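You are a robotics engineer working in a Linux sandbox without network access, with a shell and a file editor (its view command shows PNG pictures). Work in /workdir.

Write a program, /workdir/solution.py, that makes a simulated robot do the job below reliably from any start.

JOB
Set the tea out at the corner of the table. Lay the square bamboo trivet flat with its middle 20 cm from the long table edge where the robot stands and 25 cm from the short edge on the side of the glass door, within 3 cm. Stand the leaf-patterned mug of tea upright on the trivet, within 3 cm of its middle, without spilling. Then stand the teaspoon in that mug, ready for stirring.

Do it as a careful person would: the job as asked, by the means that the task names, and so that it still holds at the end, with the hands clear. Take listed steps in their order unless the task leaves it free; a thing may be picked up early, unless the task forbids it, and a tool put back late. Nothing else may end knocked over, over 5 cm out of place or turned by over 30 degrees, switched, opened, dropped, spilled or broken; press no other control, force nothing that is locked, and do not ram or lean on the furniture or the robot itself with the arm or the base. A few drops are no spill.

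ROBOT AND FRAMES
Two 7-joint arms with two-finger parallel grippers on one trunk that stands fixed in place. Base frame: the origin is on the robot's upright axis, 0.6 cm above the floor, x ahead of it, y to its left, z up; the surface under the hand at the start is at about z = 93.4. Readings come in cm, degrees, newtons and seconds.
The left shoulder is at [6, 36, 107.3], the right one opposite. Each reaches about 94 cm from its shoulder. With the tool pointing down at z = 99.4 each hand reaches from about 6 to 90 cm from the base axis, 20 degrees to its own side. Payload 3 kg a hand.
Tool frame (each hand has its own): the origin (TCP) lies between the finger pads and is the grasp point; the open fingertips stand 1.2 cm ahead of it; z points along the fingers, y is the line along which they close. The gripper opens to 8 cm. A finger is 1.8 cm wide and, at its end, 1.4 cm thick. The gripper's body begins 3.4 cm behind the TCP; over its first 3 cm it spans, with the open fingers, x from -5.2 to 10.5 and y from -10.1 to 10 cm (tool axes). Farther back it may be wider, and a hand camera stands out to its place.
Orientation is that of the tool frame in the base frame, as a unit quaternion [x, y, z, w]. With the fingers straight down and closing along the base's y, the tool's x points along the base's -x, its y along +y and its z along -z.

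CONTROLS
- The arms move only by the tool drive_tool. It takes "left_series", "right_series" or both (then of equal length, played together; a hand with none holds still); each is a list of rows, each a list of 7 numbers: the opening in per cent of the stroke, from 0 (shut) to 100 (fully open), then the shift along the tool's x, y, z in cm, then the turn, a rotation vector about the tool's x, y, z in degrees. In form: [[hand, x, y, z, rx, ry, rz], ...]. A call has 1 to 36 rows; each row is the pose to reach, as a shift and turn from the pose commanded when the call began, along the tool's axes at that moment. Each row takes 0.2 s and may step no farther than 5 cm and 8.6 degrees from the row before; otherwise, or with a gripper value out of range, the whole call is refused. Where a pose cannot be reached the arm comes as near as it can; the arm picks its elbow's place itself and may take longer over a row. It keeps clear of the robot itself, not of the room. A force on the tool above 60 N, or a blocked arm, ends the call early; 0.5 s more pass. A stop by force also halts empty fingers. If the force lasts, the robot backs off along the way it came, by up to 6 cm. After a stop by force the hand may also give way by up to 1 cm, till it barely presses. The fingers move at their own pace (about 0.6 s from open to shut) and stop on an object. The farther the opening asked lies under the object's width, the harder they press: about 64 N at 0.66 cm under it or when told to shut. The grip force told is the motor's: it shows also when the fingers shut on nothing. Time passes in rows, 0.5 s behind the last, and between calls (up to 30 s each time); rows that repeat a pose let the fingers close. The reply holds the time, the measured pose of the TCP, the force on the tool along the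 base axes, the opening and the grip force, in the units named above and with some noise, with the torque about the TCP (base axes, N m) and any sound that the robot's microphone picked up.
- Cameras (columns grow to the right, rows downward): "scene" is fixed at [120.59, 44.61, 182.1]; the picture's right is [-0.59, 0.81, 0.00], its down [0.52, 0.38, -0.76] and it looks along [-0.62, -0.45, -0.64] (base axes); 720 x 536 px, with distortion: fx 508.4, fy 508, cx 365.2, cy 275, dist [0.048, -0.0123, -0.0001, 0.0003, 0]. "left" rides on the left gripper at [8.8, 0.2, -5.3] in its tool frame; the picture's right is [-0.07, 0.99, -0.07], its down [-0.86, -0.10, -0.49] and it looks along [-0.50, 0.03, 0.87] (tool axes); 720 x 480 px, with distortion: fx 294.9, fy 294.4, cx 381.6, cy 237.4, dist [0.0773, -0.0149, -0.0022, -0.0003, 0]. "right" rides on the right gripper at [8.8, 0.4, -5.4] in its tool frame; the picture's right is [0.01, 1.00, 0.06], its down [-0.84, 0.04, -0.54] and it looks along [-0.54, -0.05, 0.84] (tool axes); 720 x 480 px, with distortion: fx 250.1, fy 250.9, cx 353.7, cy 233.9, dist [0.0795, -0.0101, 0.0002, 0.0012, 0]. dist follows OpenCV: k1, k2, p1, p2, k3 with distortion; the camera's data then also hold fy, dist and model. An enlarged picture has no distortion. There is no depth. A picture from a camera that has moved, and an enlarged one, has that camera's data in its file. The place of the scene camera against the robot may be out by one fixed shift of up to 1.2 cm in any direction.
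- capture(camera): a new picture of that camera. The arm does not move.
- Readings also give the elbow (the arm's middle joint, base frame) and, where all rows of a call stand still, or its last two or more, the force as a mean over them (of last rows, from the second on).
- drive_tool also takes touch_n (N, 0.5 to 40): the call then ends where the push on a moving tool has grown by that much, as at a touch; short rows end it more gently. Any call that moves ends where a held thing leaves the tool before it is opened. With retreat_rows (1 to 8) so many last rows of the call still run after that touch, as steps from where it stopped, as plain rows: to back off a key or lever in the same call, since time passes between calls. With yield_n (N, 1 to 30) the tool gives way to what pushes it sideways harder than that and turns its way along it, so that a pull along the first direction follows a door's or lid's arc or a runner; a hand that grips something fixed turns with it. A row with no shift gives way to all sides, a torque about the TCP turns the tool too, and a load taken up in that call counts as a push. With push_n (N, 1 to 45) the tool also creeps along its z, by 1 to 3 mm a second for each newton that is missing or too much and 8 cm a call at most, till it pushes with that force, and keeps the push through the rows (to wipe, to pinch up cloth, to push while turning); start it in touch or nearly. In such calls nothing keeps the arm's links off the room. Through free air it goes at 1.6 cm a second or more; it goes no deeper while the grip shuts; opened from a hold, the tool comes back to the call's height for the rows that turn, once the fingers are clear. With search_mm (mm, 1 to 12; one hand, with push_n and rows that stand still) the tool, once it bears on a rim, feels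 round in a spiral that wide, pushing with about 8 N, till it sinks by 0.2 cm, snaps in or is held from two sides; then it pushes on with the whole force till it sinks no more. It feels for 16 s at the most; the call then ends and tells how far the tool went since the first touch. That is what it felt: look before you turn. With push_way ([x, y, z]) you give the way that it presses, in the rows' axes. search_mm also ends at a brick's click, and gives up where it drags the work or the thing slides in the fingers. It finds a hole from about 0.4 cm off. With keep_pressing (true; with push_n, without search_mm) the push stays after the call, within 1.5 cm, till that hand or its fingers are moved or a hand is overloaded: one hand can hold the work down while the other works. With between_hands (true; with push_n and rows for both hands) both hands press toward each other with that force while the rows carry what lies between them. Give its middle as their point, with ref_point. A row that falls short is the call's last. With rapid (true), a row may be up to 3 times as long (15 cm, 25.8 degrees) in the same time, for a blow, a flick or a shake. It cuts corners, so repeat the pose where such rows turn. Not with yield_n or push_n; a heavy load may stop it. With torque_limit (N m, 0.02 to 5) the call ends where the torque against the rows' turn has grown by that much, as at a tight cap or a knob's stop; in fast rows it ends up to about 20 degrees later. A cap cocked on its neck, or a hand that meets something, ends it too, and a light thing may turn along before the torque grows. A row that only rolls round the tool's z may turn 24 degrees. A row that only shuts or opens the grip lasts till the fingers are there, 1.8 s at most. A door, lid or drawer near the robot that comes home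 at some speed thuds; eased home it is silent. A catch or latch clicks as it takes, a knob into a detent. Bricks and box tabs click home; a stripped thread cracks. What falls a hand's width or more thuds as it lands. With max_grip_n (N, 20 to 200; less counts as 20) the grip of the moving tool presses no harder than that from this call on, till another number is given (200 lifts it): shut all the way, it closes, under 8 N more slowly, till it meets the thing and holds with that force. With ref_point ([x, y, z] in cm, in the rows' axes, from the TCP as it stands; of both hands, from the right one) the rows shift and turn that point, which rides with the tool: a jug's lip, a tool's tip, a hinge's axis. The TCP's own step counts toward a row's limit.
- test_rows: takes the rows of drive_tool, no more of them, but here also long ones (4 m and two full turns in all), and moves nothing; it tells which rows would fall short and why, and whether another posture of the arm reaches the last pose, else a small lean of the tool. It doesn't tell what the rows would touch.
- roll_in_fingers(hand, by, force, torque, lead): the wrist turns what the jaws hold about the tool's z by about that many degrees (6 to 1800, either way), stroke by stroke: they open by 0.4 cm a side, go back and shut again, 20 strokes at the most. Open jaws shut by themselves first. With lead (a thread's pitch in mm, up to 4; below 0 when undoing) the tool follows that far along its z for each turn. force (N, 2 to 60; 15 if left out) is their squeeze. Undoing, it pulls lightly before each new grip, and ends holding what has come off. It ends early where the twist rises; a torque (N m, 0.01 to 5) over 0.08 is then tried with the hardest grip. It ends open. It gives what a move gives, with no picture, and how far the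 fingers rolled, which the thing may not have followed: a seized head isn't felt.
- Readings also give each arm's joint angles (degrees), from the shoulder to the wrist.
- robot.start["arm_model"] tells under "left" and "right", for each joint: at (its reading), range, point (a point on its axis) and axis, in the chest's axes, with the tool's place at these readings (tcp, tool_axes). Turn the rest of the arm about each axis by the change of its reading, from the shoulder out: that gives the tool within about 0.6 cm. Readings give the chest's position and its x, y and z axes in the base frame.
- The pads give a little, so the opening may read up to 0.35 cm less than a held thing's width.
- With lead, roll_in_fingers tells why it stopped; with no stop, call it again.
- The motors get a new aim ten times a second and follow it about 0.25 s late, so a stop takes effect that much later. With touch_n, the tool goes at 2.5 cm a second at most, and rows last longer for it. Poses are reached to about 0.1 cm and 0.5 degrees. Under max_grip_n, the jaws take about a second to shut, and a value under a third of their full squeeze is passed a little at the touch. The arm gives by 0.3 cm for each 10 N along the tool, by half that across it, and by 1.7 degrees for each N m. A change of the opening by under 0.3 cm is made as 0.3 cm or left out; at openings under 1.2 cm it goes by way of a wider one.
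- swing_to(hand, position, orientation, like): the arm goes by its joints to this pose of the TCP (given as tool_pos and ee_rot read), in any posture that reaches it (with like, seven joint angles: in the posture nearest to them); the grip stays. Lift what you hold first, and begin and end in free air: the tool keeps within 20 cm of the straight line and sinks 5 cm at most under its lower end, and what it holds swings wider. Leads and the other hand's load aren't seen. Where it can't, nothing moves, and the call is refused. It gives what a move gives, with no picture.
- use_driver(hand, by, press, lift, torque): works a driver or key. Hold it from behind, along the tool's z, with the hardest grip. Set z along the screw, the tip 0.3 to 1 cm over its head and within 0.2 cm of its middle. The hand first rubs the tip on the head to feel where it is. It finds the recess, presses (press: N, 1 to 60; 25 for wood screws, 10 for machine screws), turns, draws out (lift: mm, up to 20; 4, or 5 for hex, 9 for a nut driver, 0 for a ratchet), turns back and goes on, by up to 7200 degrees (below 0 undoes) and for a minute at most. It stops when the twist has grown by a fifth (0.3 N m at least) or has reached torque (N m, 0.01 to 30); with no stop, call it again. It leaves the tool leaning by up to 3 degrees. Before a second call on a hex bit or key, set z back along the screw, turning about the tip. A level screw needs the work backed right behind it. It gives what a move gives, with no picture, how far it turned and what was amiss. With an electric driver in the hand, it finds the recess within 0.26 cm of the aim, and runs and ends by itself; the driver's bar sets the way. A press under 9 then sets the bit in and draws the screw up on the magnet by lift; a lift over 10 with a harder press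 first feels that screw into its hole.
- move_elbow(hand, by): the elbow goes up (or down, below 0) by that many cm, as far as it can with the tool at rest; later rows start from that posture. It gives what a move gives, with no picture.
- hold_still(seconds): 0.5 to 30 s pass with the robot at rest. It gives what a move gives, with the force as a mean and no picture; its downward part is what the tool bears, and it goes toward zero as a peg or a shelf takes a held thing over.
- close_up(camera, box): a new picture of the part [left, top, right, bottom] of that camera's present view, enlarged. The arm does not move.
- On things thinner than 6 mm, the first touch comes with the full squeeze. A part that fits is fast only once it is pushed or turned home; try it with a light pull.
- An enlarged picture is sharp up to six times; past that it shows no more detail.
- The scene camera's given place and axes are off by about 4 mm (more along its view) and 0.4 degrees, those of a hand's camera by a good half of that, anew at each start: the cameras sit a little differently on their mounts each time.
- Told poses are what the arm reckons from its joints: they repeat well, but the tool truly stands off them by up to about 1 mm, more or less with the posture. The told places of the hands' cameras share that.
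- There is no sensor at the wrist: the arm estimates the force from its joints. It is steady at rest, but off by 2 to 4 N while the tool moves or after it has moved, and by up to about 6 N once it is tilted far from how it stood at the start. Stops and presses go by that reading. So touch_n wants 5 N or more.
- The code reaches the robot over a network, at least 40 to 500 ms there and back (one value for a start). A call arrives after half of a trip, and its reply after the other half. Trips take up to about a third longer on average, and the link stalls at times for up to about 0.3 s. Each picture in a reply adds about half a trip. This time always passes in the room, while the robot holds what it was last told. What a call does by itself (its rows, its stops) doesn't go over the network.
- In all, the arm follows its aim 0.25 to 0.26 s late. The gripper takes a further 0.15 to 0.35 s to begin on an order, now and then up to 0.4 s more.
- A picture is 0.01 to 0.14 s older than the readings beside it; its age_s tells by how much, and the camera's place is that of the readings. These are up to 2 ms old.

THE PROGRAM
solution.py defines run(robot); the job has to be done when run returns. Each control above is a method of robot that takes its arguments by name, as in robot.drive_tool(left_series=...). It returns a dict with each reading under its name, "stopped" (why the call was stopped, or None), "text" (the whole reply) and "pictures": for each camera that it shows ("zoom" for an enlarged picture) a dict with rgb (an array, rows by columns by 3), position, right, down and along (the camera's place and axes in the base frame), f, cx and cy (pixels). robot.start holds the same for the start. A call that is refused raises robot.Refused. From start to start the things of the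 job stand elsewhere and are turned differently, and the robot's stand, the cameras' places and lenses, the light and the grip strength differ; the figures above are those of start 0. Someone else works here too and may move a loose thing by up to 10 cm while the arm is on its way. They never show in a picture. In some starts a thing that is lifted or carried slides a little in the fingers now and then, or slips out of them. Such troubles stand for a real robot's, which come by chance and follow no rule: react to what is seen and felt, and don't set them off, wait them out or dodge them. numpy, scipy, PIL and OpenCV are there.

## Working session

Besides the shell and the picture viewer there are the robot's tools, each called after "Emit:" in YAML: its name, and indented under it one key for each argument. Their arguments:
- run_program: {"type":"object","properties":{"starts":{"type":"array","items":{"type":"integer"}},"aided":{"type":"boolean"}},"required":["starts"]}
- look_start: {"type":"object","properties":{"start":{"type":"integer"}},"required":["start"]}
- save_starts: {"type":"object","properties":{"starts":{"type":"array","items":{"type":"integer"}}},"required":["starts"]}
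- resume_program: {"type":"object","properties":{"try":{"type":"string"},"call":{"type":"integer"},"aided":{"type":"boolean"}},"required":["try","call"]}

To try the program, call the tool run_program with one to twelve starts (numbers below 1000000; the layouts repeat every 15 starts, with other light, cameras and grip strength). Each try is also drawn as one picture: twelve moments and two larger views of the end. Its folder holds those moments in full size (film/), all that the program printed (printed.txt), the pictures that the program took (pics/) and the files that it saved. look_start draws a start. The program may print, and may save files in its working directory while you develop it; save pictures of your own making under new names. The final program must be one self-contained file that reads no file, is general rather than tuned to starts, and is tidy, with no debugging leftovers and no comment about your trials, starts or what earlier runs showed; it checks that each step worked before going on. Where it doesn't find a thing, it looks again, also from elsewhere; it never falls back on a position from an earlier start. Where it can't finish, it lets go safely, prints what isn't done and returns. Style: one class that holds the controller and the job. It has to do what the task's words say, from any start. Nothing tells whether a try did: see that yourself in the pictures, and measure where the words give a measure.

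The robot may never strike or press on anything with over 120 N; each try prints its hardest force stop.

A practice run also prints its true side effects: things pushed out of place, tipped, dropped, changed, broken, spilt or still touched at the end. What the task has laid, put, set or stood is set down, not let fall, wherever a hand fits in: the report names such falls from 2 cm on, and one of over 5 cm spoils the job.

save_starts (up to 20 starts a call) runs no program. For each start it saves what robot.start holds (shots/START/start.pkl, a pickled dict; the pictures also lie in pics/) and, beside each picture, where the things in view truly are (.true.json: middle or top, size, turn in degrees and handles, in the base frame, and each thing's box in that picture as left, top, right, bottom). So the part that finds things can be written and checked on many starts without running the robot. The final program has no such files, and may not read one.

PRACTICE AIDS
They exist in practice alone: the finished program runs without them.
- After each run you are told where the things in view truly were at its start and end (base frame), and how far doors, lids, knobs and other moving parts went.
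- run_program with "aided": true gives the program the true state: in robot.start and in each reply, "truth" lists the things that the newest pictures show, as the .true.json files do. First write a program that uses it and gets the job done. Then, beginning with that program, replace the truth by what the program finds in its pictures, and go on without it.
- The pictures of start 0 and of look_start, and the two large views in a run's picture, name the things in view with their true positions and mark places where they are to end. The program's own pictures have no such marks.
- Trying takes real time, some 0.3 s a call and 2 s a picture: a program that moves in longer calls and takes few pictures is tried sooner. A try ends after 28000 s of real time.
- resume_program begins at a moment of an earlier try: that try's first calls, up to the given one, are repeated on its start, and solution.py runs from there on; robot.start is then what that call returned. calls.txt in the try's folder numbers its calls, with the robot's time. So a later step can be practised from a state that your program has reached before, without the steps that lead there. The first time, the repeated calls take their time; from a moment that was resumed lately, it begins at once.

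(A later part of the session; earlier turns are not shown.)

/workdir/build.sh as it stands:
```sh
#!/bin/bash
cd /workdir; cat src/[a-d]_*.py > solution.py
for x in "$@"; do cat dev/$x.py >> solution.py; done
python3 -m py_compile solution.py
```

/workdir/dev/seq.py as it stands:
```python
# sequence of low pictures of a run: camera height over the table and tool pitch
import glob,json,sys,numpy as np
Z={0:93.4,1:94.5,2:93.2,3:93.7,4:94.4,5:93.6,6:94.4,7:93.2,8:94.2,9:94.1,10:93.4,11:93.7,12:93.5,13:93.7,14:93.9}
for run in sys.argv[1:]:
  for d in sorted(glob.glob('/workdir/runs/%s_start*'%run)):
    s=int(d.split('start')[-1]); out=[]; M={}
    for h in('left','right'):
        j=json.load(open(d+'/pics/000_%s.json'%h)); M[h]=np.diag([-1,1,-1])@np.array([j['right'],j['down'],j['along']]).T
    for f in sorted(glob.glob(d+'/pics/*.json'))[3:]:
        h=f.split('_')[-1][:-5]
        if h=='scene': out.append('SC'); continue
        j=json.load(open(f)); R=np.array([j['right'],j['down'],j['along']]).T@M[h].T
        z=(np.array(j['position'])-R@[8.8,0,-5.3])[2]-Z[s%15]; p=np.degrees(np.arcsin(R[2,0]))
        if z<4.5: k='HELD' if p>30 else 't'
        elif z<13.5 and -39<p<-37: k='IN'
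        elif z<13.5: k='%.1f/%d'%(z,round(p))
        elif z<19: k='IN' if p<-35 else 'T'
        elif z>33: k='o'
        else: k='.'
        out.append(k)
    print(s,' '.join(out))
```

Emit:
run_program:
  starts: [308,309,310,313,314,91007,512346,803555]
  aided: true

```text
start 308: the program ran to its end; ended at 429 s after 216 calls; force stops 0; side effects: none; picture: runs/033_start308/film.png
truly, at the start (base frame, cm): bamboo trivet middle [25.7, 25.4, 94.6], turned 6.0 degrees; table's near right corner top [36.9, -21.5, 94.2], turned -85.0 degrees; leaf-patterned mug middle [73.7, 0.8, 99.2], turned -103.0 degrees; bamboo trivet top [25.7, 25.4, 94.9], turned 8.0 degrees; teaspoon middle [26.9, 6.8, 94.9], turned -57.0 degrees; leaf mug top [73.3, -0.8, 94.8], turned -103.0 degrees; paper napkin middle [67.8, 22.6, 94.3], its own corners [[56.5, 29.3, 94.4], [56.0, 16.8, 94.3], [79.2, 15.9, 94.2], [79.6, 28.4, 94.2]], 100% lying open
truly, at the end (base frame, cm): bamboo trivet middle [43.4, -26.6, 94.6], turned 6.0 degrees; table's near right corner top [36.9, -21.5, 94.2], turned -85.0 degrees; leaf-patterned mug middle [44.0, -25.3, 100.0], turned -104.0 degrees; teaspoon middle [42.7, -29.0, 102.0], turned 60.0 degrees
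truly, parts that move: near cable flap turns from 0 (shut) to 100 (open) degrees: -0 at the start, -0 to -0 on the way, -0 at the end

start 309: the program ran to its end; ended at 492 s after 257 calls; force stops 0; side effects: none; picture: runs/033_start309/film.png
truly, at the start (base frame, cm): bamboo trivet middle [39.8, 32.7, 94.5], turned 42.0 degrees; table's near right corner top [36.8, -23.7, 94.1], turned -94.0 degrees; leaf-patterned mug middle [87.7, -34.9, 99.1], turned -103.0 degrees; bamboo trivet top [39.8, 32.7, 94.8], turned 44.0 degrees; teaspoon middle [38.2, 3.5, 94.8], turned -78.0 degrees; leaf mug top [87.4, -36.6, 94.7], turned -103.0 degrees; paper napkin middle [74.1, 15.1, 94.1], its own corners [[63.9, 23.4, 94.2], [61.5, 11.2, 94.1], [84.3, 6.7, 94.1], [86.7, 19.0, 94.1]], 100% lying open
truly, at the end (base frame, cm): bamboo trivet middle [42.3, -28.7, 94.5], turned 41.0 degrees; table's near right corner top [36.8, -23.7, 94.1], turned -94.0 degrees; leaf-patterned mug middle [42.7, -26.9, 99.9], turned -104.0 degrees; bamboo trivet top [42.3, -28.7, 94.8], turned 43.0 degrees; teaspoon middle [42.4, -27.5, 101.1], turned -90.0 degrees

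start 310: the program ran to its end; ended at 355 s after 172 calls; force stops 0; side effects: none; picture: runs/033_start310/film.png
truly, at the start (base frame, cm): bamboo trivet middle [36.1, 44.5, 93.8], turned -93.0 degrees; table's near right corner top [36.7, -21.8, 93.4], turned -94.0 degrees; leaf-patterned mug middle [78.5, -44.6, 98.4], turned -84.0 degrees; bamboo trivet top [36.1, 44.5, 94.1], turned -91.0 degrees; teaspoon middle [28.3, -16.9, 94.1], turned -80.0 degrees; leaf mug top [78.7, -46.2, 94.0], turned -84.0 degrees
truly, at the end (base frame, cm): bamboo trivet middle [42.1, -27.1, 93.8], turned -92.0 degrees; table's near right corner top [36.7, -21.8, 93.4], turned -94.0 degrees; leaf-patterned mug middle [41.6, -25.4, 99.2], turned -83.0 degrees; teaspoon middle [41.2, -27.4, 100.6], turned 57.0 degrees

start 313: the program ran to its end; ended at 305 s after 162 calls; force stops 0; side effects: none; picture: runs/033_start313/film.png
truly, at the start (base frame, cm): bamboo trivet middle [39.8, 24.3, 94.1], turned 152.0 degrees; table's near right corner top [41.8, -23.0, 93.7], turned -93.0 degrees; leaf-patterned mug middle [64.7, -26.4, 98.7], turned -93.0 degrees; bamboo trivet top [39.8, 24.3, 94.4], turned 154.0 degrees; teaspoon middle [78.2, -15.9, 94.4], turned -150.0 degrees; leaf mug top [64.6, -28.1, 94.3], turned -93.0 degrees; paper napkin middle [78.6, 16.3, 93.7], its own corners [[68.3, 24.5, 93.8], [66.1, 12.2, 93.7], [88.9, 8.0, 93.7], [91.1, 20.3, 93.7]], 100% lying open
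truly, at the end (base frame, cm): bamboo trivet middle [47.1, -28.2, 94.1], turned 152.0 degrees; table's near right corner top [41.8, -23.0, 93.7], turned -93.0 degrees; leaf-patterned mug middle [46.9, -26.9, 99.5], turned -91.0 degrees; bamboo trivet top [47.1, -28.2, 94.4], turned 154.0 degrees; teaspoon middle [47.4, -28.8, 100.9], turned 162.0 degrees; leaf mug top [46.9, -28.6, 95.1], turned -91.0 degrees

start 314: the program ran to its end; ended at 169 s after 93 calls; force stops 0; side effects: none; picture: runs/033_start314/film.png
truly, at the start (base frame, cm): bamboo trivet middle [52.8, 39.5, 94.3], turned 115.0 degrees; table's near right corner top [36.4, -20.7, 93.9], turned -96.0 degrees; leaf-patterned mug middle [71.3, -37.7, 98.9], turned -81.0 degrees; bamboo trivet top [52.8, 39.5, 94.7], turned 117.0 degrees; teaspoon middle [60.6, -8.9, 94.6], turned -4.0 degrees; leaf mug top [71.6, -39.4, 94.5], turned -81.0 degrees; paper napkin middle [75.1, 16.8, 94.0], its own corners [[65.2, 25.4, 94.1], [62.4, 13.3, 94.0], [85.0, 8.1, 94.0], [87.8, 20.2, 94.0]], 100% lying open
truly, at the end (base frame, cm): bamboo trivet middle [42.2, -26.6, 94.3], turned 115.0 degrees; table's near right corner top [36.4, -20.7, 93.9], turned -96.0 degrees; leaf-patterned mug middle [42.2, -25.6, 99.7], turned -83.0 degrees; bamboo trivet top [42.2, -26.6, 94.7], turned 117.0 degrees; teaspoon middle [41.9, -26.8, 101.2], turned -57.0 degrees; leaf mug top [42.4, -27.2, 95.3], turned -83.0 degrees

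start 91007: the program ran to its end; ended at 265 s after 134 calls; force stops 0; side effects: none; picture: runs/033_start91007/film.png
truly, at the start (base frame, cm): bamboo trivet middle [41.0, 43.5, 93.6], turned -3.0 degrees; table's near right corner top [36.2, 2.2, 93.2], turned -83.0 degrees; leaf-patterned mug middle [87.1, -16.1, 98.2], turned -81.0 degrees; bamboo trivet top [41.0, 43.5, 94.0], turned -1.0 degrees; teaspoon middle [60.2, 1.8, 93.9], turned -125.0 degrees; leaf mug top [87.4, -17.8, 93.8], turned -81.0 degrees; paper napkin middle [65.5, 47.3, 93.3], its own corners [[53.9, 53.6, 93.4], [53.9, 41.1, 93.3], [77.1, 41.1, 93.3], [77.1, 53.6, 93.3]], 100% lying open
truly, at the end (base frame, cm): bamboo trivet middle [42.7, -1.8, 93.6], turned -4.0 degrees; table's near right corner top [36.2, 2.2, 93.2], turned -83.0 degrees; leaf-patterned mug middle [42.8, -0.4, 99.0], turned -82.0 degrees; teaspoon middle [43.5, -1.7, 100.4], turned -168.0 degrees

start 512346: the program ran to its end; ended at 200 s after 116 calls; force stops 0; side effects: none; picture: runs/033_start512346/film.png
truly, at the start (base frame, cm): bamboo trivet middle [48.6, 45.7, 94.8], turned -91.0 degrees; table's near right corner top [35.1, 5.5, 94.4], turned -96.0 degrees; leaf-patterned mug middle [52.1, -19.9, 99.5], turned -89.0 degrees; bamboo trivet top [48.6, 45.7, 95.2], turned -89.0 degrees; teaspoon middle [64.3, 0.2, 95.2], turned 96.0 degrees; paper napkin middle [73.7, 43.0, 94.5], its own corners [[63.8, 51.7, 94.6], [61.0, 39.5, 94.5], [83.6, 34.3, 94.5], [86.4, 46.5, 94.5]], 100% lying open
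truly, at the end (base frame, cm): bamboo trivet middle [40.8, -0.3, 94.8], turned -91.0 degrees; table's near right corner top [35.1, 5.5, 94.4], turned -96.0 degrees; leaf-patterned mug middle [40.9, 1.3, 100.3], turned -90.0 degrees; bamboo trivet top [40.8, -0.3, 95.2], turned -89.0 degrees; teaspoon middle [41.5, -0.6, 101.7], turned 164.0 degrees; leaf mug top [40.9, -0.4, 95.8], turned -90.0 degrees

start 803555: the program ran to its end; ended at 375 s after 190 calls; force stops 0; side effects: none; picture: runs/033_start803555/film.png
truly, at the start (base frame, cm): bamboo trivet middle [32.8, 25.4, 94.0], turned 125.0 degrees; table's near right corner top [33.9, -22.4, 93.6], turned -88.0 degrees; leaf-patterned mug middle [53.3, 0.7, 98.6], turned -86.0 degrees; bamboo trivet top [32.8, 25.4, 94.4], turned 127.0 degrees; teaspoon middle [34.9, -4.0, 94.3], turned -173.0 degrees; leaf mug top [53.4, -1.0, 94.2], turned -86.0 degrees; paper napkin middle [66.6, 20.3, 93.7], its own corners [[55.5, 27.5, 93.8], [54.5, 15.0, 93.7], [77.7, 13.2, 93.7], [78.7, 25.6, 93.7]], 100% lying open
truly, at the end (base frame, cm): bamboo trivet middle [41.0, -26.8, 94.0], turned 125.0 degrees; table's near right corner top [33.9, -22.4, 93.6], turned -88.0 degrees; leaf-patterned mug middle [41.0, -25.2, 99.4], turned -87.0 degrees; bamboo trivet top [41.0, -26.8, 94.4], turned 127.0 degrees; teaspoon middle [41.3, -27.4, 100.8], turned 121.0 degrees; leaf mug top [41.1, -26.8, 95.0], turned -87.0 degrees
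```

```bash
cd /workdir; ./build.sh; cmp solution.py dev/final_031.py && echo same; python3 dev/seq.py 033; for d in runs/033_*; do echo == $d; grep -E "left the tool|passed its limit|still_there.*False|dip_spoon|pick_spoon.*None|find_held|bear_mug" $d/log.txt | sed -E 's/ T \[[^]]*\]//; s/ F \[[^]]*\]//; s/ +/ /g; s/; the comm.*//' | cut -c1-170; done
```

```text
same
308 o o o o . . 10.1/0 . . . 10.1/0 . . . 10.1/0 . . T t t t t t . . . 9.1/0 9.6/0 10.0/0 9.9/0 10.6/0 . . . 10.4/35 HELD . 10.4/35 HELD . 10.4/35 HELD . . 10.4/35 HELD . . 10.4/35 HELD IN . . . . SC
309 o o o o . . 10.1/0 . . . . 9.9/0 . . . . 10.0/0 . . T t t t t t . . . 9.4/-10 9.8/-10 10.2/-10 . . 9.3/0 9.8/0 10.8/0 . . . 10.1/35 HELD . 10.1/35 HELD . . . 10.1/35 HELD . . 10.0/0 . . 10.1/35 HELD . . 10.0/35 HELD IN . . . SC
310 o o o o . . 10.0/0 . . . . 9.8/0 . . T t t . . . . . . . . 8.9/0 9.2/0 9.9/0 9.6/0 10.5/0 . . . 10.4/35 HELD IN . . . SC
313 o o o o . T t t t t t . . . 9.7/0 10.1/0 10.2/0 10.9/0 . . 9.7/0 11.1/0 . . . . 10.2/0 . . 10.2/35 . . . 10.3/0 . . . 10.1/35 HELD IN . . . SC
314 o o o o . T t t t t t t . . . 8.8/0 9.3/0 9.5/0 10.3/0 . . . 9.9/35 HELD IN . . . SC
512346 o o o o . T t . . T t t t t t . . . 9.0/0 9.4/0 9.5/0 10.6/0 . . . 10.0/35 HELD . 10.1/35 HELD IN . . . SC
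803555 o o o o . . 10.1/0 . . . . 10.0/0 . . . T t t t . . . T t t . . . 9.4/0 9.9/0 10.1/0 10.8/0 . . . . 10.0/0 . . . 10.0/0 . . 10.2/35 HELD IN . . . SC
91007 o o o o . T t t t t . . . 9.9/0 . . . 9.2/-20 9.5/-20 9.8/-20 10.6/-20 10.5/-20 10.5/-20 10.7/-20 11.5/-20 . . . 10.2/35 HELD . 10.2/35 HELD IN . . . SC
== runs/033_start308
 72.2 #27 drive l [29.37, 12.68, 96.8] gap 0.0 30.2 STOP stopped in row 7 (left hand): the held thing left the tool
 110.0 #46 drive l [33.81, 19.04, 96.85] gap 0.0 30.5 STOP stopped in row 13 (left hand): the held thing left the tool
 217.3 #104 PIC26 right bear_mug trivet [43.4, -26.6, 94.6, 6.0, 0.0, 94.2, 95.0] mug [73.6, -1.2, 99.2, -104.0, 0.0, 94.2, 104.2] teaspoon [46.1, 38.4, 94.9, 78.0, 5.0, 
 219.3 #106 PIC27 right bear_mug trivet [43.4, -26.6, 94.6, 6.0, 0.0, 94.2, 95.0] mug [73.6, -1.3, 99.6, -104.0, 1.0, 94.5, 104.8] teaspoon [46.1, 38.4, 94.9, 78.0, 5.0, 
 221.2 #108 PIC28 right bear_mug trivet [43.4, -26.6, 94.6, 6.0, 0.0, 94.2, 95.0] mug [73.6, -1.3, 99.9, -104.0, 1.0, 94.8, 105.1] teaspoon [46.1, 38.4, 94.9, 78.0, 5.0, 
 226.9 #111 PIC29 right bear_mug trivet [43.4, -26.6, 94.6, 6.0, 0.0, 94.2, 95.0] mug [63.9, -13.8, 99.9, -104.0, 1.0, 94.8, 105.0] teaspoon [46.1, 38.4, 94.9, 78.0, 5.0,
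 231.8 #114 PIC30 right bear_mug trivet [43.4, -26.6, 94.6, 6.0, 0.0, 94.2, 95.0] mug [56.8, -20.6, 100.6, -104.0, 1.0, 95.5, 105.8] teaspoon [46.1, 38.4, 94.9, 78.0, 5.0
 235.7 bear_mug (right, [ 75.26 -4.58 103.51 207.29 0. 0. ], arr(43, 2), 0) -> None
 266.4 #135 PIC35 left dip_spoon trivet [43.4, -26.6, 94.6, 6.0, 0.0, 94.2, 95.0] mug [43.6, -27.0, 100.0, -104.0, 0.0, 95.0, 105.0] teaspoon [46.0, 38.5, 96.3, 78.0, 5.0
 266.4 find_held_spoon -> 0.78
 266.4 #136 drive l [45.47, 36.29, 104.13] gap 0.0 31.2 STOP stopped in row 8 (left hand): the held thing left the tool
 272.8 dip_spoon (left, 0) -> False
 291.7 #149 PIC38 left dip_spoon trivet [43.4, -26.6, 94.6, 6.0, 0.0, 94.2, 95.0] mug [43.6, -27.0, 100.0, -104.0, 0.0, 95.0, 105.0] teaspoon [45.6, 37.4, 96.3, 74.0, 5.0
 291.7 find_held_spoon -> 0.78
 291.7 #150 drive l [44.59, 33.82, 101.47] gap 0.0 28.5 STOP stopped in row 6 (left hand): the held thing left the tool
 297.4 dip_spoon (left, 0) -> False
 316.1 #163 PIC41 left dip_spoon trivet [43.4, -26.6, 94.6, 6.0, 0.0, 94.2, 95.0] mug [43.6, -27.0, 100.0, -104.0, 0.0, 95.0, 105.0] teaspoon [45.1, 36.8, 96.3, 73.0, 13.
 316.1 find_held_spoon -> 0.79
 316.1 #164 drive l [46.03, 40.33, 109.23] gap 0.0 28.0 STOP stopped in row 16 (left hand): the held thing left the tool
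 324.0 dip_spoon (left, 0) -> False
 345.3 #179 PIC45 left dip_spoon trivet [43.4, -26.6, 94.6, 6.0, 0.0, 94.2, 95.0] mug [43.6, -27.0, 100.0, -104.0, 0.0, 95.0, 105.0] teaspoon [45.2, 34.8, 96.4, 78.0, 13.
 345.3 find_held_spoon -> 0.80
 350.1 #181 drive l [45.13, 18.68, 119.31] gap 0.0 30.7 STOP stopped in row 13 (left hand): the held thing left the tool
 357.1 dip_spoon (left, 0) -> False
 377.3 #196 PIC49 left dip_spoon trivet [43.4, -26.6, 94.6, 6.0, 0.0, 94.2, 95.0] mug [43.6, -27.0, 100.0, -104.0, 0.0, 95.0, 105.0] teaspoon [45.7, 11.5, 96.4, 61.0, 176
 377.3 find_held_spoon -> 0.79
 400.6 dip_spoon (left, 0) -> True
== runs/033_start309
 75.5 pick_spoon (right, (-2.00, 0, 0)) -> None
 119.7 #49 drive r [50.18, -6.25, 96.65] gap 0.0 17.1 STOP stopped in row 6 (right hand): the held thing left the tool
 230.4 #110 PIC28 right bear_mug trivet [42.3, -28.7, 94.5, 41.0, 0.0, 94.1, 94.9] mug [87.9, -36.6, 99.1, -107.0, 0.0, 94.1, 104.1] teaspoon [70.1, -15.0, 94.8, -84.0, 1
 232.2 #112 PIC29 right bear_mug trivet [42.3, -28.7, 94.5, 41.0, 0.0, 94.1, 94.9] mug [87.9, -36.7, 99.4, -107.0, 1.0, 94.3, 104.6] teaspoon [70.1, -15.0, 94.8, -84.0, 1
 237.7 #115 PIC30 right bear_mug trivet [42.3, -28.7, 94.5, 41.0, 0.0, 94.1, 94.9] mug [73.1, -30.6, 99.1, -103.0, 0.0, 94.1, 104.1] teaspoon [70.1, -15.0, 94.8, -84.0, 1
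 237.7 bear_mug (right, [ 85.77 -39.71 103.48 149.71 -10. 0. ], arr(50, 2), 0) -> None
 257.0 #128 PIC33 right bear_mug trivet [42.3, -28.7, 94.5, 41.0, 0.0, 94.1, 94.9] mug [73.1, -30.5, 99.1, -104.0, 0.0, 94.1, 104.1] teaspoon [70.1, -15.0, 94.8, -84.0, 1
 258.9 #130 PIC34 right bear_mug trivet [42.3, -28.7, 94.5, 41.0, 0.0, 94.1, 94.9] mug [73.2, -30.5, 99.5, -104.0, 1.0, 94.4, 104.7] teaspoon [70.1, -15.0, 94.8, -84.0, 1
 264.2 #133 PIC35 right bear_mug trivet [42.3, -28.7, 94.5, 41.0, 0.0, 94.1, 94.9] mug [59.0, -28.6, 100.5, -104.0, 1.0, 95.4, 105.7] teaspoon [70.1, -15.0, 94.8, -84.0, 
 268.2 bear_mug (right, [ 73.46 -34.14 103.44 184.85 0. 0. ], arr(34, 2), 0) -> None
 294.5 #153 PIC40 right dip_spoon trivet [42.3, -28.7, 94.5, 41.0, 0.0, 94.1, 94.9] mug [42.3, -28.6, 99.9, -104.0, 0.0, 94.9, 104.9] teaspoon [70.0, -15.0, 96.2, -83.0, 
 294.5 find_held_spoon -> 0.76
 294.5 #154 drive r [69.51, -12.35, 103.91] gap 0.0 15.7 STOP stopped in row 8 (right hand): the held thing left the tool
 300.7 dip_spoon (right, 0) -> False
 317.4 #167 PIC43 right dip_spoon trivet [42.3, -28.7, 94.5, 41.0, 0.0, 94.1, 94.9] mug [42.3, -28.6, 99.9, -104.0, 0.0, 94.9, 104.9] teaspoon [68.7, -14.7, 96.2, -80.0, 
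 317.4 find_held_spoon -> 0.78
 322.0 #169 drive r [67.12, -19.44, 119.25] gap 0.0 17.7 STOP stopped in row 6 (right hand): the held thing left the tool
 327.6 dip_spoon (right, 0) -> False
 364.8 #189 PIC48 right dip_spoon trivet [42.3, -28.7, 94.5, 41.0, 0.0, 94.1, 94.9] mug [42.3, -28.6, 99.9, -104.0, 0.0, 94.9, 104.9] teaspoon [72.6, -5.0, 96.2, -56.0, 1
 364.8 find_held_spoon -> 0.63
 364.8 #190 drive r [72.15, -0.89, 102.96] gap 0.0 15.5 STOP stopped in row 8 (right hand): the held thing left the tool
 370.7 dip_spoon (right, -30) -> False
 420.9 #223 PIC55 right dip_spoon trivet [42.3, -28.7, 94.5, 41.0, 0.0, 94.1, 94.9] mug [42.3, -28.6, 99.9, -104.0, 0.0, 94.9, 104.9] teaspoon [64.2, -3.6, 96.2, -70.0, 1
 420.9 find_held_spoon -> 0.69
 425.5 #225 drive r [65.22, -6.9, 117.81] gap 0.0 16.9 STOP stopped in row 4 (right hand): the held thing left the tool
 430.7 dip_spoon (right, 0) -> False
 459.6 #242 PIC59 right dip_spoon trivet [42.3, -28.7, 94.5, 41.0, 0.0, 94.1, 94.9] mug [42.3, -28.6, 99.9, -104.0, 0.0, 94.9, 104.9] teaspoon [61.6, 0.6, 96.3, -88.0, 17
 459.6 find_held_spoon -> 0.73
 481.3 dip_spoon (right, 0) -> True
== runs/033_start310
 80.8 pick_spoon (left, (-2.00, 0, 0)) -> None
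 275.8 #125 PIC25 right bear_mug trivet [42.1, -27.1, 93.8, -92.0, 0.0, 93.4, 94.2] mug [78.5, -46.1, 98.4, -80.0, 0.0, 93.4, 103.5] teaspoon [60.7, -1.0, 94.1, 59.0, 5.0
 277.3 #127 PIC26 right bear_mug trivet [42.1, -27.1, 93.8, -92.0, 0.0, 93.4, 94.2] mug [78.4, -46.2, 98.6, -80.0, 2.0, 93.4, 103.8] teaspoon [60.7, -1.0, 94.1, 59.0, 5.0
 278.9 #129 PIC27 right bear_mug trivet [42.1, -27.1, 93.8, -92.0, 0.0, 93.4, 94.2] mug [78.5, -46.2, 99.3, -80.0, 2.0, 94.1, 104.5] teaspoon [60.7, -1.0, 94.1, 59.0, 5.0
 283.8 #132 PIC28 right bear_mug trivet [42.1, -27.1, 93.8, -92.0, 0.0, 93.4, 94.2] mug [64.9, -37.8, 99.0, -83.0, 0.0, 94.0, 104.1] teaspoon [60.7, -1.0, 94.1, 59.0, 5.0
 288.1 #135 PIC29 right bear_mug trivet [42.1, -27.1, 93.8, -92.0, 0.0, 93.4, 94.2] mug [55.2, -33.3, 99.9, -83.0, 1.0, 94.7, 105.0] teaspoon [60.7, -1.0, 94.1, 59.0, 5.0
 291.7 bear_mug (right, [ 77.88 -49.86 102.73 172.13 0. 0. ], arr(44, 2), 0) -> None
 320.8 #156 PIC34 left dip_spoon trivet [42.1, -27.1, 93.8, -92.0, 0.0, 93.4, 94.2] mug [41.9, -27.1, 99.2, -83.0, 0.0, 94.2, 104.2] teaspoon [60.6, -1.0, 95.5, 57.0, 5.0
 320.8 find_held_spoon -> 0.84
 342.4 dip_spoon (left, 0) -> True
== runs/033_start313
 102.2 #47 PIC14 right bear_mug trivet [47.1, -28.2, 94.1, 152.0, 0.0, 93.7, 94.5] mug [64.6, -28.2, 98.7, -91.0, 0.0, 93.7, 103.7] teaspoon [78.2, -15.9, 94.4, -150.0, 0
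 104.0 #49 PIC15 right bear_mug trivet [47.1, -28.2, 94.1, 152.0, 0.0, 93.7, 94.5] mug [64.5, -28.3, 99.0, -92.0, 1.0, 93.8, 104.1] teaspoon [78.2, -15.9, 94.4, -150.0, 0
 105.8 #51 PIC16 right bear_mug trivet [47.1, -28.2, 94.1, 152.0, 0.0, 93.7, 94.5] mug [64.6, -28.4, 99.1, -92.0, 1.0, 94.0, 104.3] teaspoon [78.2, -15.9, 94.4, -150.0, 0
 110.5 #54 PIC17 right bear_mug trivet [47.1, -28.2, 94.1, 152.0, 0.0, 93.7, 94.5] mug [57.7, -36.5, 98.7, -93.0, 1.0, 93.6, 103.9] teaspoon [78.2, -15.9, 94.4, -150.0, 0
 110.5 bear_mug (right, [ 64.98 -31.95 103.14 187.62 0. 0. ], arr(30, 2), 0) -> None
 128.8 #67 PIC20 right bear_mug trivet [47.1, -28.2, 94.1, 152.0, 0.0, 93.7, 94.5] mug [57.6, -36.5, 98.7, -91.0, 0.0, 93.6, 103.8] teaspoon [78.2, -15.9, 94.4, -150.0, 0
 130.8 #69 PIC21 right bear_mug trivet [47.1, -28.2, 94.1, 152.0, 0.0, 93.7, 94.5] mug [57.6, -36.6, 100.0, -91.0, 2.0, 94.8, 105.2] teaspoon [78.2, -15.9, 94.4, -150.0, 
 134.4 bear_mug (right, [ 57.49 -40.23 103.12 179.53 0. 0. ], arr(15, 2), 0) -> None
 168.2 #92 drive r [59.69, 4.04, 96.27] gap 0.0 48.8 ['touch_n'] STOP stopped in row 1 (right hand): the held thing left the tool
 200.9 pick_spoon (left, (-4.90, 0, 35.00)) -> None
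 200.9 dip_spoon (left, -45) -> False
 227.8 #126 drive r [60.64, 2.38, 96.31] gap 0.0 43.7 STOP stopped in row 5 (right hand): the held thing left the tool
 268.2 #146 PIC38 left dip_spoon trivet [47.1, -28.2, 94.1, 152.0, 0.0, 93.7, 94.5] mug [46.9, -28.6, 99.5, -91.0, 0.0, 94.5, 104.5] teaspoon [62.6, -3.6, 95.8, -137.0, 1
 268.2 find_held_spoon -> 0.81
 290.6 dip_spoon (left, -60) -> True
== runs/033_start314
 98.2 #50 PIC15 right bear_mug trivet [42.2, -26.6, 94.3, 115.0, 0.0, 93.9, 94.7] mug [71.7, -39.9, 98.9, -82.0, 0.0, 93.9, 103.9] teaspoon [60.6, -8.9, 94.6, -4.0, 0.0, 
 99.7 #52 PIC16 right bear_mug trivet [42.2, -26.6, 94.3, 115.0, 0.0, 93.9, 94.7] mug [71.7, -40.1, 99.3, -83.0, 1.0, 94.2, 104.5] teaspoon [60.6, -8.9, 94.6, -4.0, 0.0, 
 101.3 #54 PIC17 right bear_mug trivet [42.2, -26.6, 94.3, 115.0, 0.0, 93.9, 94.7] mug [71.7, -40.0, 99.6, -83.0, 1.0, 94.5, 104.7] teaspoon [60.6, -8.9, 94.6, -4.0, 0.0,
 106.3 #57 PIC18 right bear_mug trivet [42.2, -26.6, 94.3, 115.0, 0.0, 93.9, 94.7] mug [58.6, -33.1, 100.4, -83.0, 1.0, 95.3, 105.5] teaspoon [60.6, -8.9, 94.6, -4.0, 0.0
 110.3 bear_mug (right, [ 71.34 -43.64 103.15 176.67 0. 0. ], arr(34, 2), 0) -> None
 137.4 #78 PIC23 right dip_spoon trivet [42.2, -26.6, 94.3, 115.0, 0.0, 93.9, 94.7] mug [42.5, -27.3, 99.7, -83.0, 0.0, 94.7, 104.7] teaspoon [60.7, -8.6, 96.1, -6.0, 3.0
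 137.4 find_held_spoon -> 0.70
 159.0 dip_spoon (right, -45) -> True
== runs/033_start512346
 103.9 #58 PIC18 right bear_mug trivet [40.8, -0.3, 94.8, -91.0, 0.0, 94.4, 95.2] mug [52.4, -21.6, 99.5, -90.0, 0.0, 94.4, 104.5] teaspoon [64.3, 0.2, 95.2, 96.0, 0.0, 9
 105.4 #60 PIC19 right bear_mug trivet [40.8, -0.3, 94.8, -91.0, 0.0, 94.4, 95.2] mug [52.3, -21.7, 99.8, -90.0, 1.0, 94.7, 105.0] teaspoon [64.3, 0.2, 95.2, 96.0, 0.0, 9
 106.8 #62 PIC20 right bear_mug trivet [40.8, -0.3, 94.8, -91.0, 0.0, 94.4, 95.2] mug [52.3, -21.7, 99.9, -90.0, 1.0, 94.8, 105.1] teaspoon [64.3, 0.2, 95.2, 96.0, 0.0, 9
 110.8 #65 PIC21 right bear_mug trivet [40.8, -0.3, 94.8, -91.0, 0.0, 94.4, 95.2] mug [51.2, -13.6, 101.0, -90.0, 0.0, 96.0, 106.1] teaspoon [64.3, 0.2, 95.2, 96.0, 0.0, 
 114.5 bear_mug (right, [ 53.38 -25.15 103.7 197.38 0. 0. ], arr(27, 2), 0) -> None
 147.3 #87 PIC26 right dip_spoon trivet [40.8, -0.3, 94.8, -91.0, 0.0, 94.4, 95.2] mug [41.0, -0.4, 100.3, -90.0, 0.0, 95.2, 105.3] teaspoon [64.3, 0.3, 96.4, 96.0, 1.0, 
 147.3 find_held_spoon -> 0.78
 147.3 #88 drive r [68.41, -1.26, 103.53] gap 0.0 49.1 STOP stopped in row 9 (right hand): the held thing left the tool
 152.9 dip_spoon (right, 60) -> False
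 168.8 #101 PIC29 right dip_spoon trivet [40.8, -0.3, 94.8, -91.0, 0.0, 94.4, 95.2] mug [41.0, -0.4, 100.3, -90.0, 0.0, 95.2, 105.3] teaspoon [67.3, -0.5, 96.5, 116.0, 1.
 168.8 find_held_spoon -> 0.76
 189.3 dip_spoon (right, 45) -> True
== runs/033_start803555
 73.0 pick_spoon (right, (-2.00, 0, 0)) -> None
 107.0 #46 drive r [65.34, -22.57, 100.92] gap 0.0 20.5 STOP stopped in row 22 (right hand): the held thing left the tool
 234.1 #112 PIC28 right bear_mug trivet [41.0, -26.8, 94.0, 125.0, 0.0, 93.6, 94.4] mug [53.5, -1.0, 98.6, -86.0, 0.0, 93.6, 103.7] teaspoon [70.6, -22.5, 94.3, 63.0, 0.0
 236.0 #114 PIC29 right bear_mug trivet [41.0, -26.8, 94.0, 125.0, 0.0, 93.6, 94.4] mug [53.4, -1.1, 99.0, -87.0, 1.0, 93.8, 104.2] teaspoon [70.6, -22.5, 94.3, 63.0, 0.0
 241.5 #117 PIC30 right bear_mug trivet [41.0, -26.8, 94.0, 125.0, 0.0, 93.6, 94.4] mug [40.0, -4.5, 99.3, -87.0, 1.0, 94.2, 104.4] teaspoon [70.6, -22.5, 94.3, 63.0, 0.0
 245.9 #120 PIC31 right bear_mug trivet [41.0, -26.8, 94.0, 125.0, 0.0, 93.6, 94.4] mug [38.3, -12.0, 100.0, -87.0, 1.0, 94.9, 105.1] teaspoon [70.6, -22.5, 94.3, 63.0, 0
 250.0 bear_mug (right, [ 55.64 -3.93 103.05 216.58 0. 0. ], arr(42, 2), 0) -> None
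 283.0 #142 drive r [69.11, -25.68, 96.31] gap 0.0 18.5 STOP stopped in row 5 (right hand): the held thing left the tool
 342.7 #175 PIC44 right dip_spoon trivet [41.0, -26.8, 94.0, 125.0, 0.0, 93.6, 94.4] mug [41.1, -26.9, 99.4, -87.0, 0.0, 94.4, 104.4] teaspoon [67.1, -24.2, 95.7, 127.0, 
 342.7 find_held_spoon -> 0.79
 364.3 dip_spoon (right, 0) -> True
== runs/033_start91007
 145.3 #65 PIC17 right bear_mug trivet [42.7, -1.8, 93.6, -4.0, 0.0, 93.2, 94.0] mug [87.6, -17.7, 98.2, -84.0, 0.0, 93.2, 103.3] teaspoon [67.4, 24.3, 93.9, -124.0, 0.0,
 147.1 #67 PIC18 right bear_mug trivet [42.7, -1.8, 93.6, -4.0, 0.0, 93.2, 94.0] mug [87.7, -18.0, 98.3, -83.0, 3.0, 92.9, 103.7] teaspoon [67.4, 24.3, 93.9, -124.0, 0.0,
 149.0 #69 PIC19 right bear_mug trivet [42.7, -1.8, 93.6, -4.0, 0.0, 93.2, 94.0] mug [87.7, -18.2, 98.4, -82.0, 6.0, 92.7, 104.1] teaspoon [67.4, 24.3, 93.9, -124.0, 0.0,
 150.9 #71 PIC20 right bear_mug trivet [42.7, -1.8, 93.6, -4.0, 0.0, 93.2, 94.0] mug [87.7, -18.3, 99.1, -82.0, 6.0, 93.5, 104.8] teaspoon [67.4, 24.3, 93.9, -124.0, 0.0,
 156.2 #74 PIC21 right bear_mug trivet [42.7, -1.8, 93.6, -4.0, 0.0, 93.2, 94.0] mug [77.4, -7.7, 99.0, -82.0, 6.0, 93.4, 104.7] teaspoon [67.4, 24.3, 93.9, -124.0, 0.0, 
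 161.8 #77 PIC22 right bear_mug trivet [42.7, -1.8, 93.6, -4.0, 0.0, 93.2, 94.0] mug [61.5, -2.2, 98.8, -82.0, 8.0, 92.9, 104.7] teaspoon [67.4, 24.3, 93.9, -124.0, 0.0, 
 163.6 #79 PIC23 right bear_mug trivet [42.7, -1.8, 93.6, -4.0, 0.0, 93.2, 94.0] mug [61.5, -2.2, 99.1, -82.0, 8.0, 93.2, 105.0] teaspoon [67.4, 24.3, 93.9, -124.0, 0.0, 
 167.6 #82 PIC24 right bear_mug trivet [42.7, -1.8, 93.6, -4.0, 0.0, 93.2, 94.0] mug [56.7, -2.2, 99.8, -82.0, 8.0, 93.9, 105.8] teaspoon [67.4, 24.3, 93.9, -124.0, 0.0, 
 171.3 bear_mug (right, [ 87.27 -21.5 102.76 177.77 -20. 0. ], arr(55, 2), 0) -> None
 205.1 #104 PIC29 left dip_spoon trivet [42.7, -1.8, 93.6, -4.0, 0.0, 93.2, 94.0] mug [43.1, -2.1, 99.0, -82.0, 0.0, 94.0, 104.0] teaspoon [67.4, 24.2, 95.3, -124.0, 1.0,
 205.1 find_held_spoon -> 0.82
 205.1 #105 drive l [70.22, 24.31, 104.05] gap 0.0 28.1 STOP stopped in row 10 (left hand): the held thing left the tool
 211.7 dip_spoon (left, -30) -> False
 227.3 #118 PIC32 left dip_spoon trivet [42.7, -1.8, 93.6, -4.0, 0.0, 93.2, 94.0] mug [43.1, -2.1, 99.0, -82.0, 0.0, 94.0, 104.0] teaspoon [69.8, 24.2, 95.4, -134.0, 13.0
 227.3 find_held_spoon -> 0.78
 249.6 dip_spoon (left, -30) -> True
```

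```bash
cd /workdir; cmp solution.py dev/final_031.py && echo same; grep -n "#" solution.py; grep -n "^class \|^def run" solution.py; cat src/b_vision.py | grep -A1 "^def " | grep -v "^--" | cut -c1-140
```

```text
same
20:# Shapes of the things. The spoon's outline is (place along it, half width), handle first.
30:# The gripper in its tool frame, as boxes of (x, y, z) ranges: palm, sensor, camera, wrist.
38:# The arms: shoulders, sizes of the links, and the heading, against the way that the arm
39:# points, at which the last joint is in the middle of its range.
45:# Poses of the left hand, mirrored for the right: out of the way, and for looking over the table.
54:RIM_DEPTH = 1.9  # the fingertips stay above the tea
55:CARRY_HEIGHT = 0.5  # a mug that slips must not fall far enough to splash
60:# The least score that counts as a sighting, and the height and distance of what a close view aims at.
65:# Geometry
114:# Pictures
213:# Finding things
516:# Planning
678:        self.corner = None  # x, y, bearing of the short edge
679:        self.trivet = None  # x, y, angle
680:        self.mug = None  # x, y, height of the foot, scale, bearing of the handle
681:        self.spoon = None  # x, y, bearing of the bowl
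683:        self.pinches = []  # hand, hold and the spoon's place at each attempt to pick it up
685:    # Moving
799:    # Looking
941:    # The trivet
1045:    # The mug
1159:    # The spoon
1319:    # The whole job
669:class TeaSetter:
1353:def run(robot):
def slopes(field, usable, blur, softness):
    """Gradients of a field, their length levelled off toward 1 above the softness."""
def stencil(outline, half, cell):
    """A filled outline on a level grid about the origin."""
def correlate(field, kernel):
    return cv2.filter2D(field, -1, kernel.astype(np.float32), borderType=cv2.BORDER_CONSTANT)
def edge_match(rises, usable, shape):
    """At each place, how well the gradients agree with those of a shape's visible part (1 at best)."""
def peak(scores, grid):
    index = np.unravel_index(np.argmax(scores), scores.shape)
def best_of(scored):
    return max(scored, key=lambda item: item[0])
def refine(score, start, steps):
    """Climb to the nearest maximum of a score; gives its value and place."""
def fit_border(along, across):
    """The line across = offset + slope * along that most border points lie on, and their count."""
def find_corner(picture, height, inside):
    """The table's near right corner and the bearing of its short edge, or None."""
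def trivet_outline(angle):
    rounding = (TRIVET_SIDE / np.sqrt(2) - TRIVET_RADIUS) / (np.sqrt(2) - 1)
def find_trivet(pictures, height, near, reach, allowed):
    """Score and [x, y, angle] of the best orange square with a dark round inlay."""
def paleness(colours):
    """Rises from the brown inside of the mug to its rim."""
def rim_score(picture, middle, radius):
    """How sharply the brown inside of a mug ends at this rim, or at the tea line under it (1 at best)."""
def ring_match(picture, points, radius, cell):
    """At each place of a level grid, how much of a ring about it is paler outside than inside."""
def find_mug(pictures, height, near, reach, allowed):
    """Score and [x, y, scale] of the best rim of a mug that stands at this height."""
def standing_out(colours, cell):
    """How much each cell differs from the surface around it in the way that steel does (0 to 1)."""
def steel_maps(pictures, points, cell):
    """For each picture, what stands out on a level grid; hidden cells are filled in from the others."""
def spoon_probes():
    """Points on and around a spoon, and their weights in the tests of its sides, its bowl's flanks and its ends."""
def find_spoon(pictures, height, near, reach, allowed):
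    """Score and [x, y, bearing of the bowl] of the best spoon that lies at this height."""
def find_held_spoon(picture, spoon, height):
    """How much more (1 at best) the place of a spoon's bowl stands out than that beside its neck."""
def mug_hull(mug, margin=0.0):
    """Corner points of the body of a mug [x, y, foot, scale, bearing of the handle]."""
def handle_curve(mug, angle):
    shape = MUG_HANDLE * mug[3]
def ridges(picture, stripes):
    """How clearly (0 to 1) the middle of three stripes of points differs from both others, and if all show."""
def find_handle(pictures, mug):
    """Bearing at which a thin loop stands out from the mug's body."""
def find_standing_spoon(picture, mug):
    """How clearly (0 to 1) a bar comes out of the mug and crosses its rim."""
def find_sag(before, now, mug, pinch):
    """How far a held mug has sunk at the pinch and at its lowest point, or None if it is not recognised.
def borders(picture, points, cell, on_table):
    """Evidence (0 to 2) of a thing's border on the table, and where the picture shows the table.
def find_clutter(pictures, height, middle, on_table):
    """Level points on the borders of whatever lies on the uncovered parts of the table."""
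```

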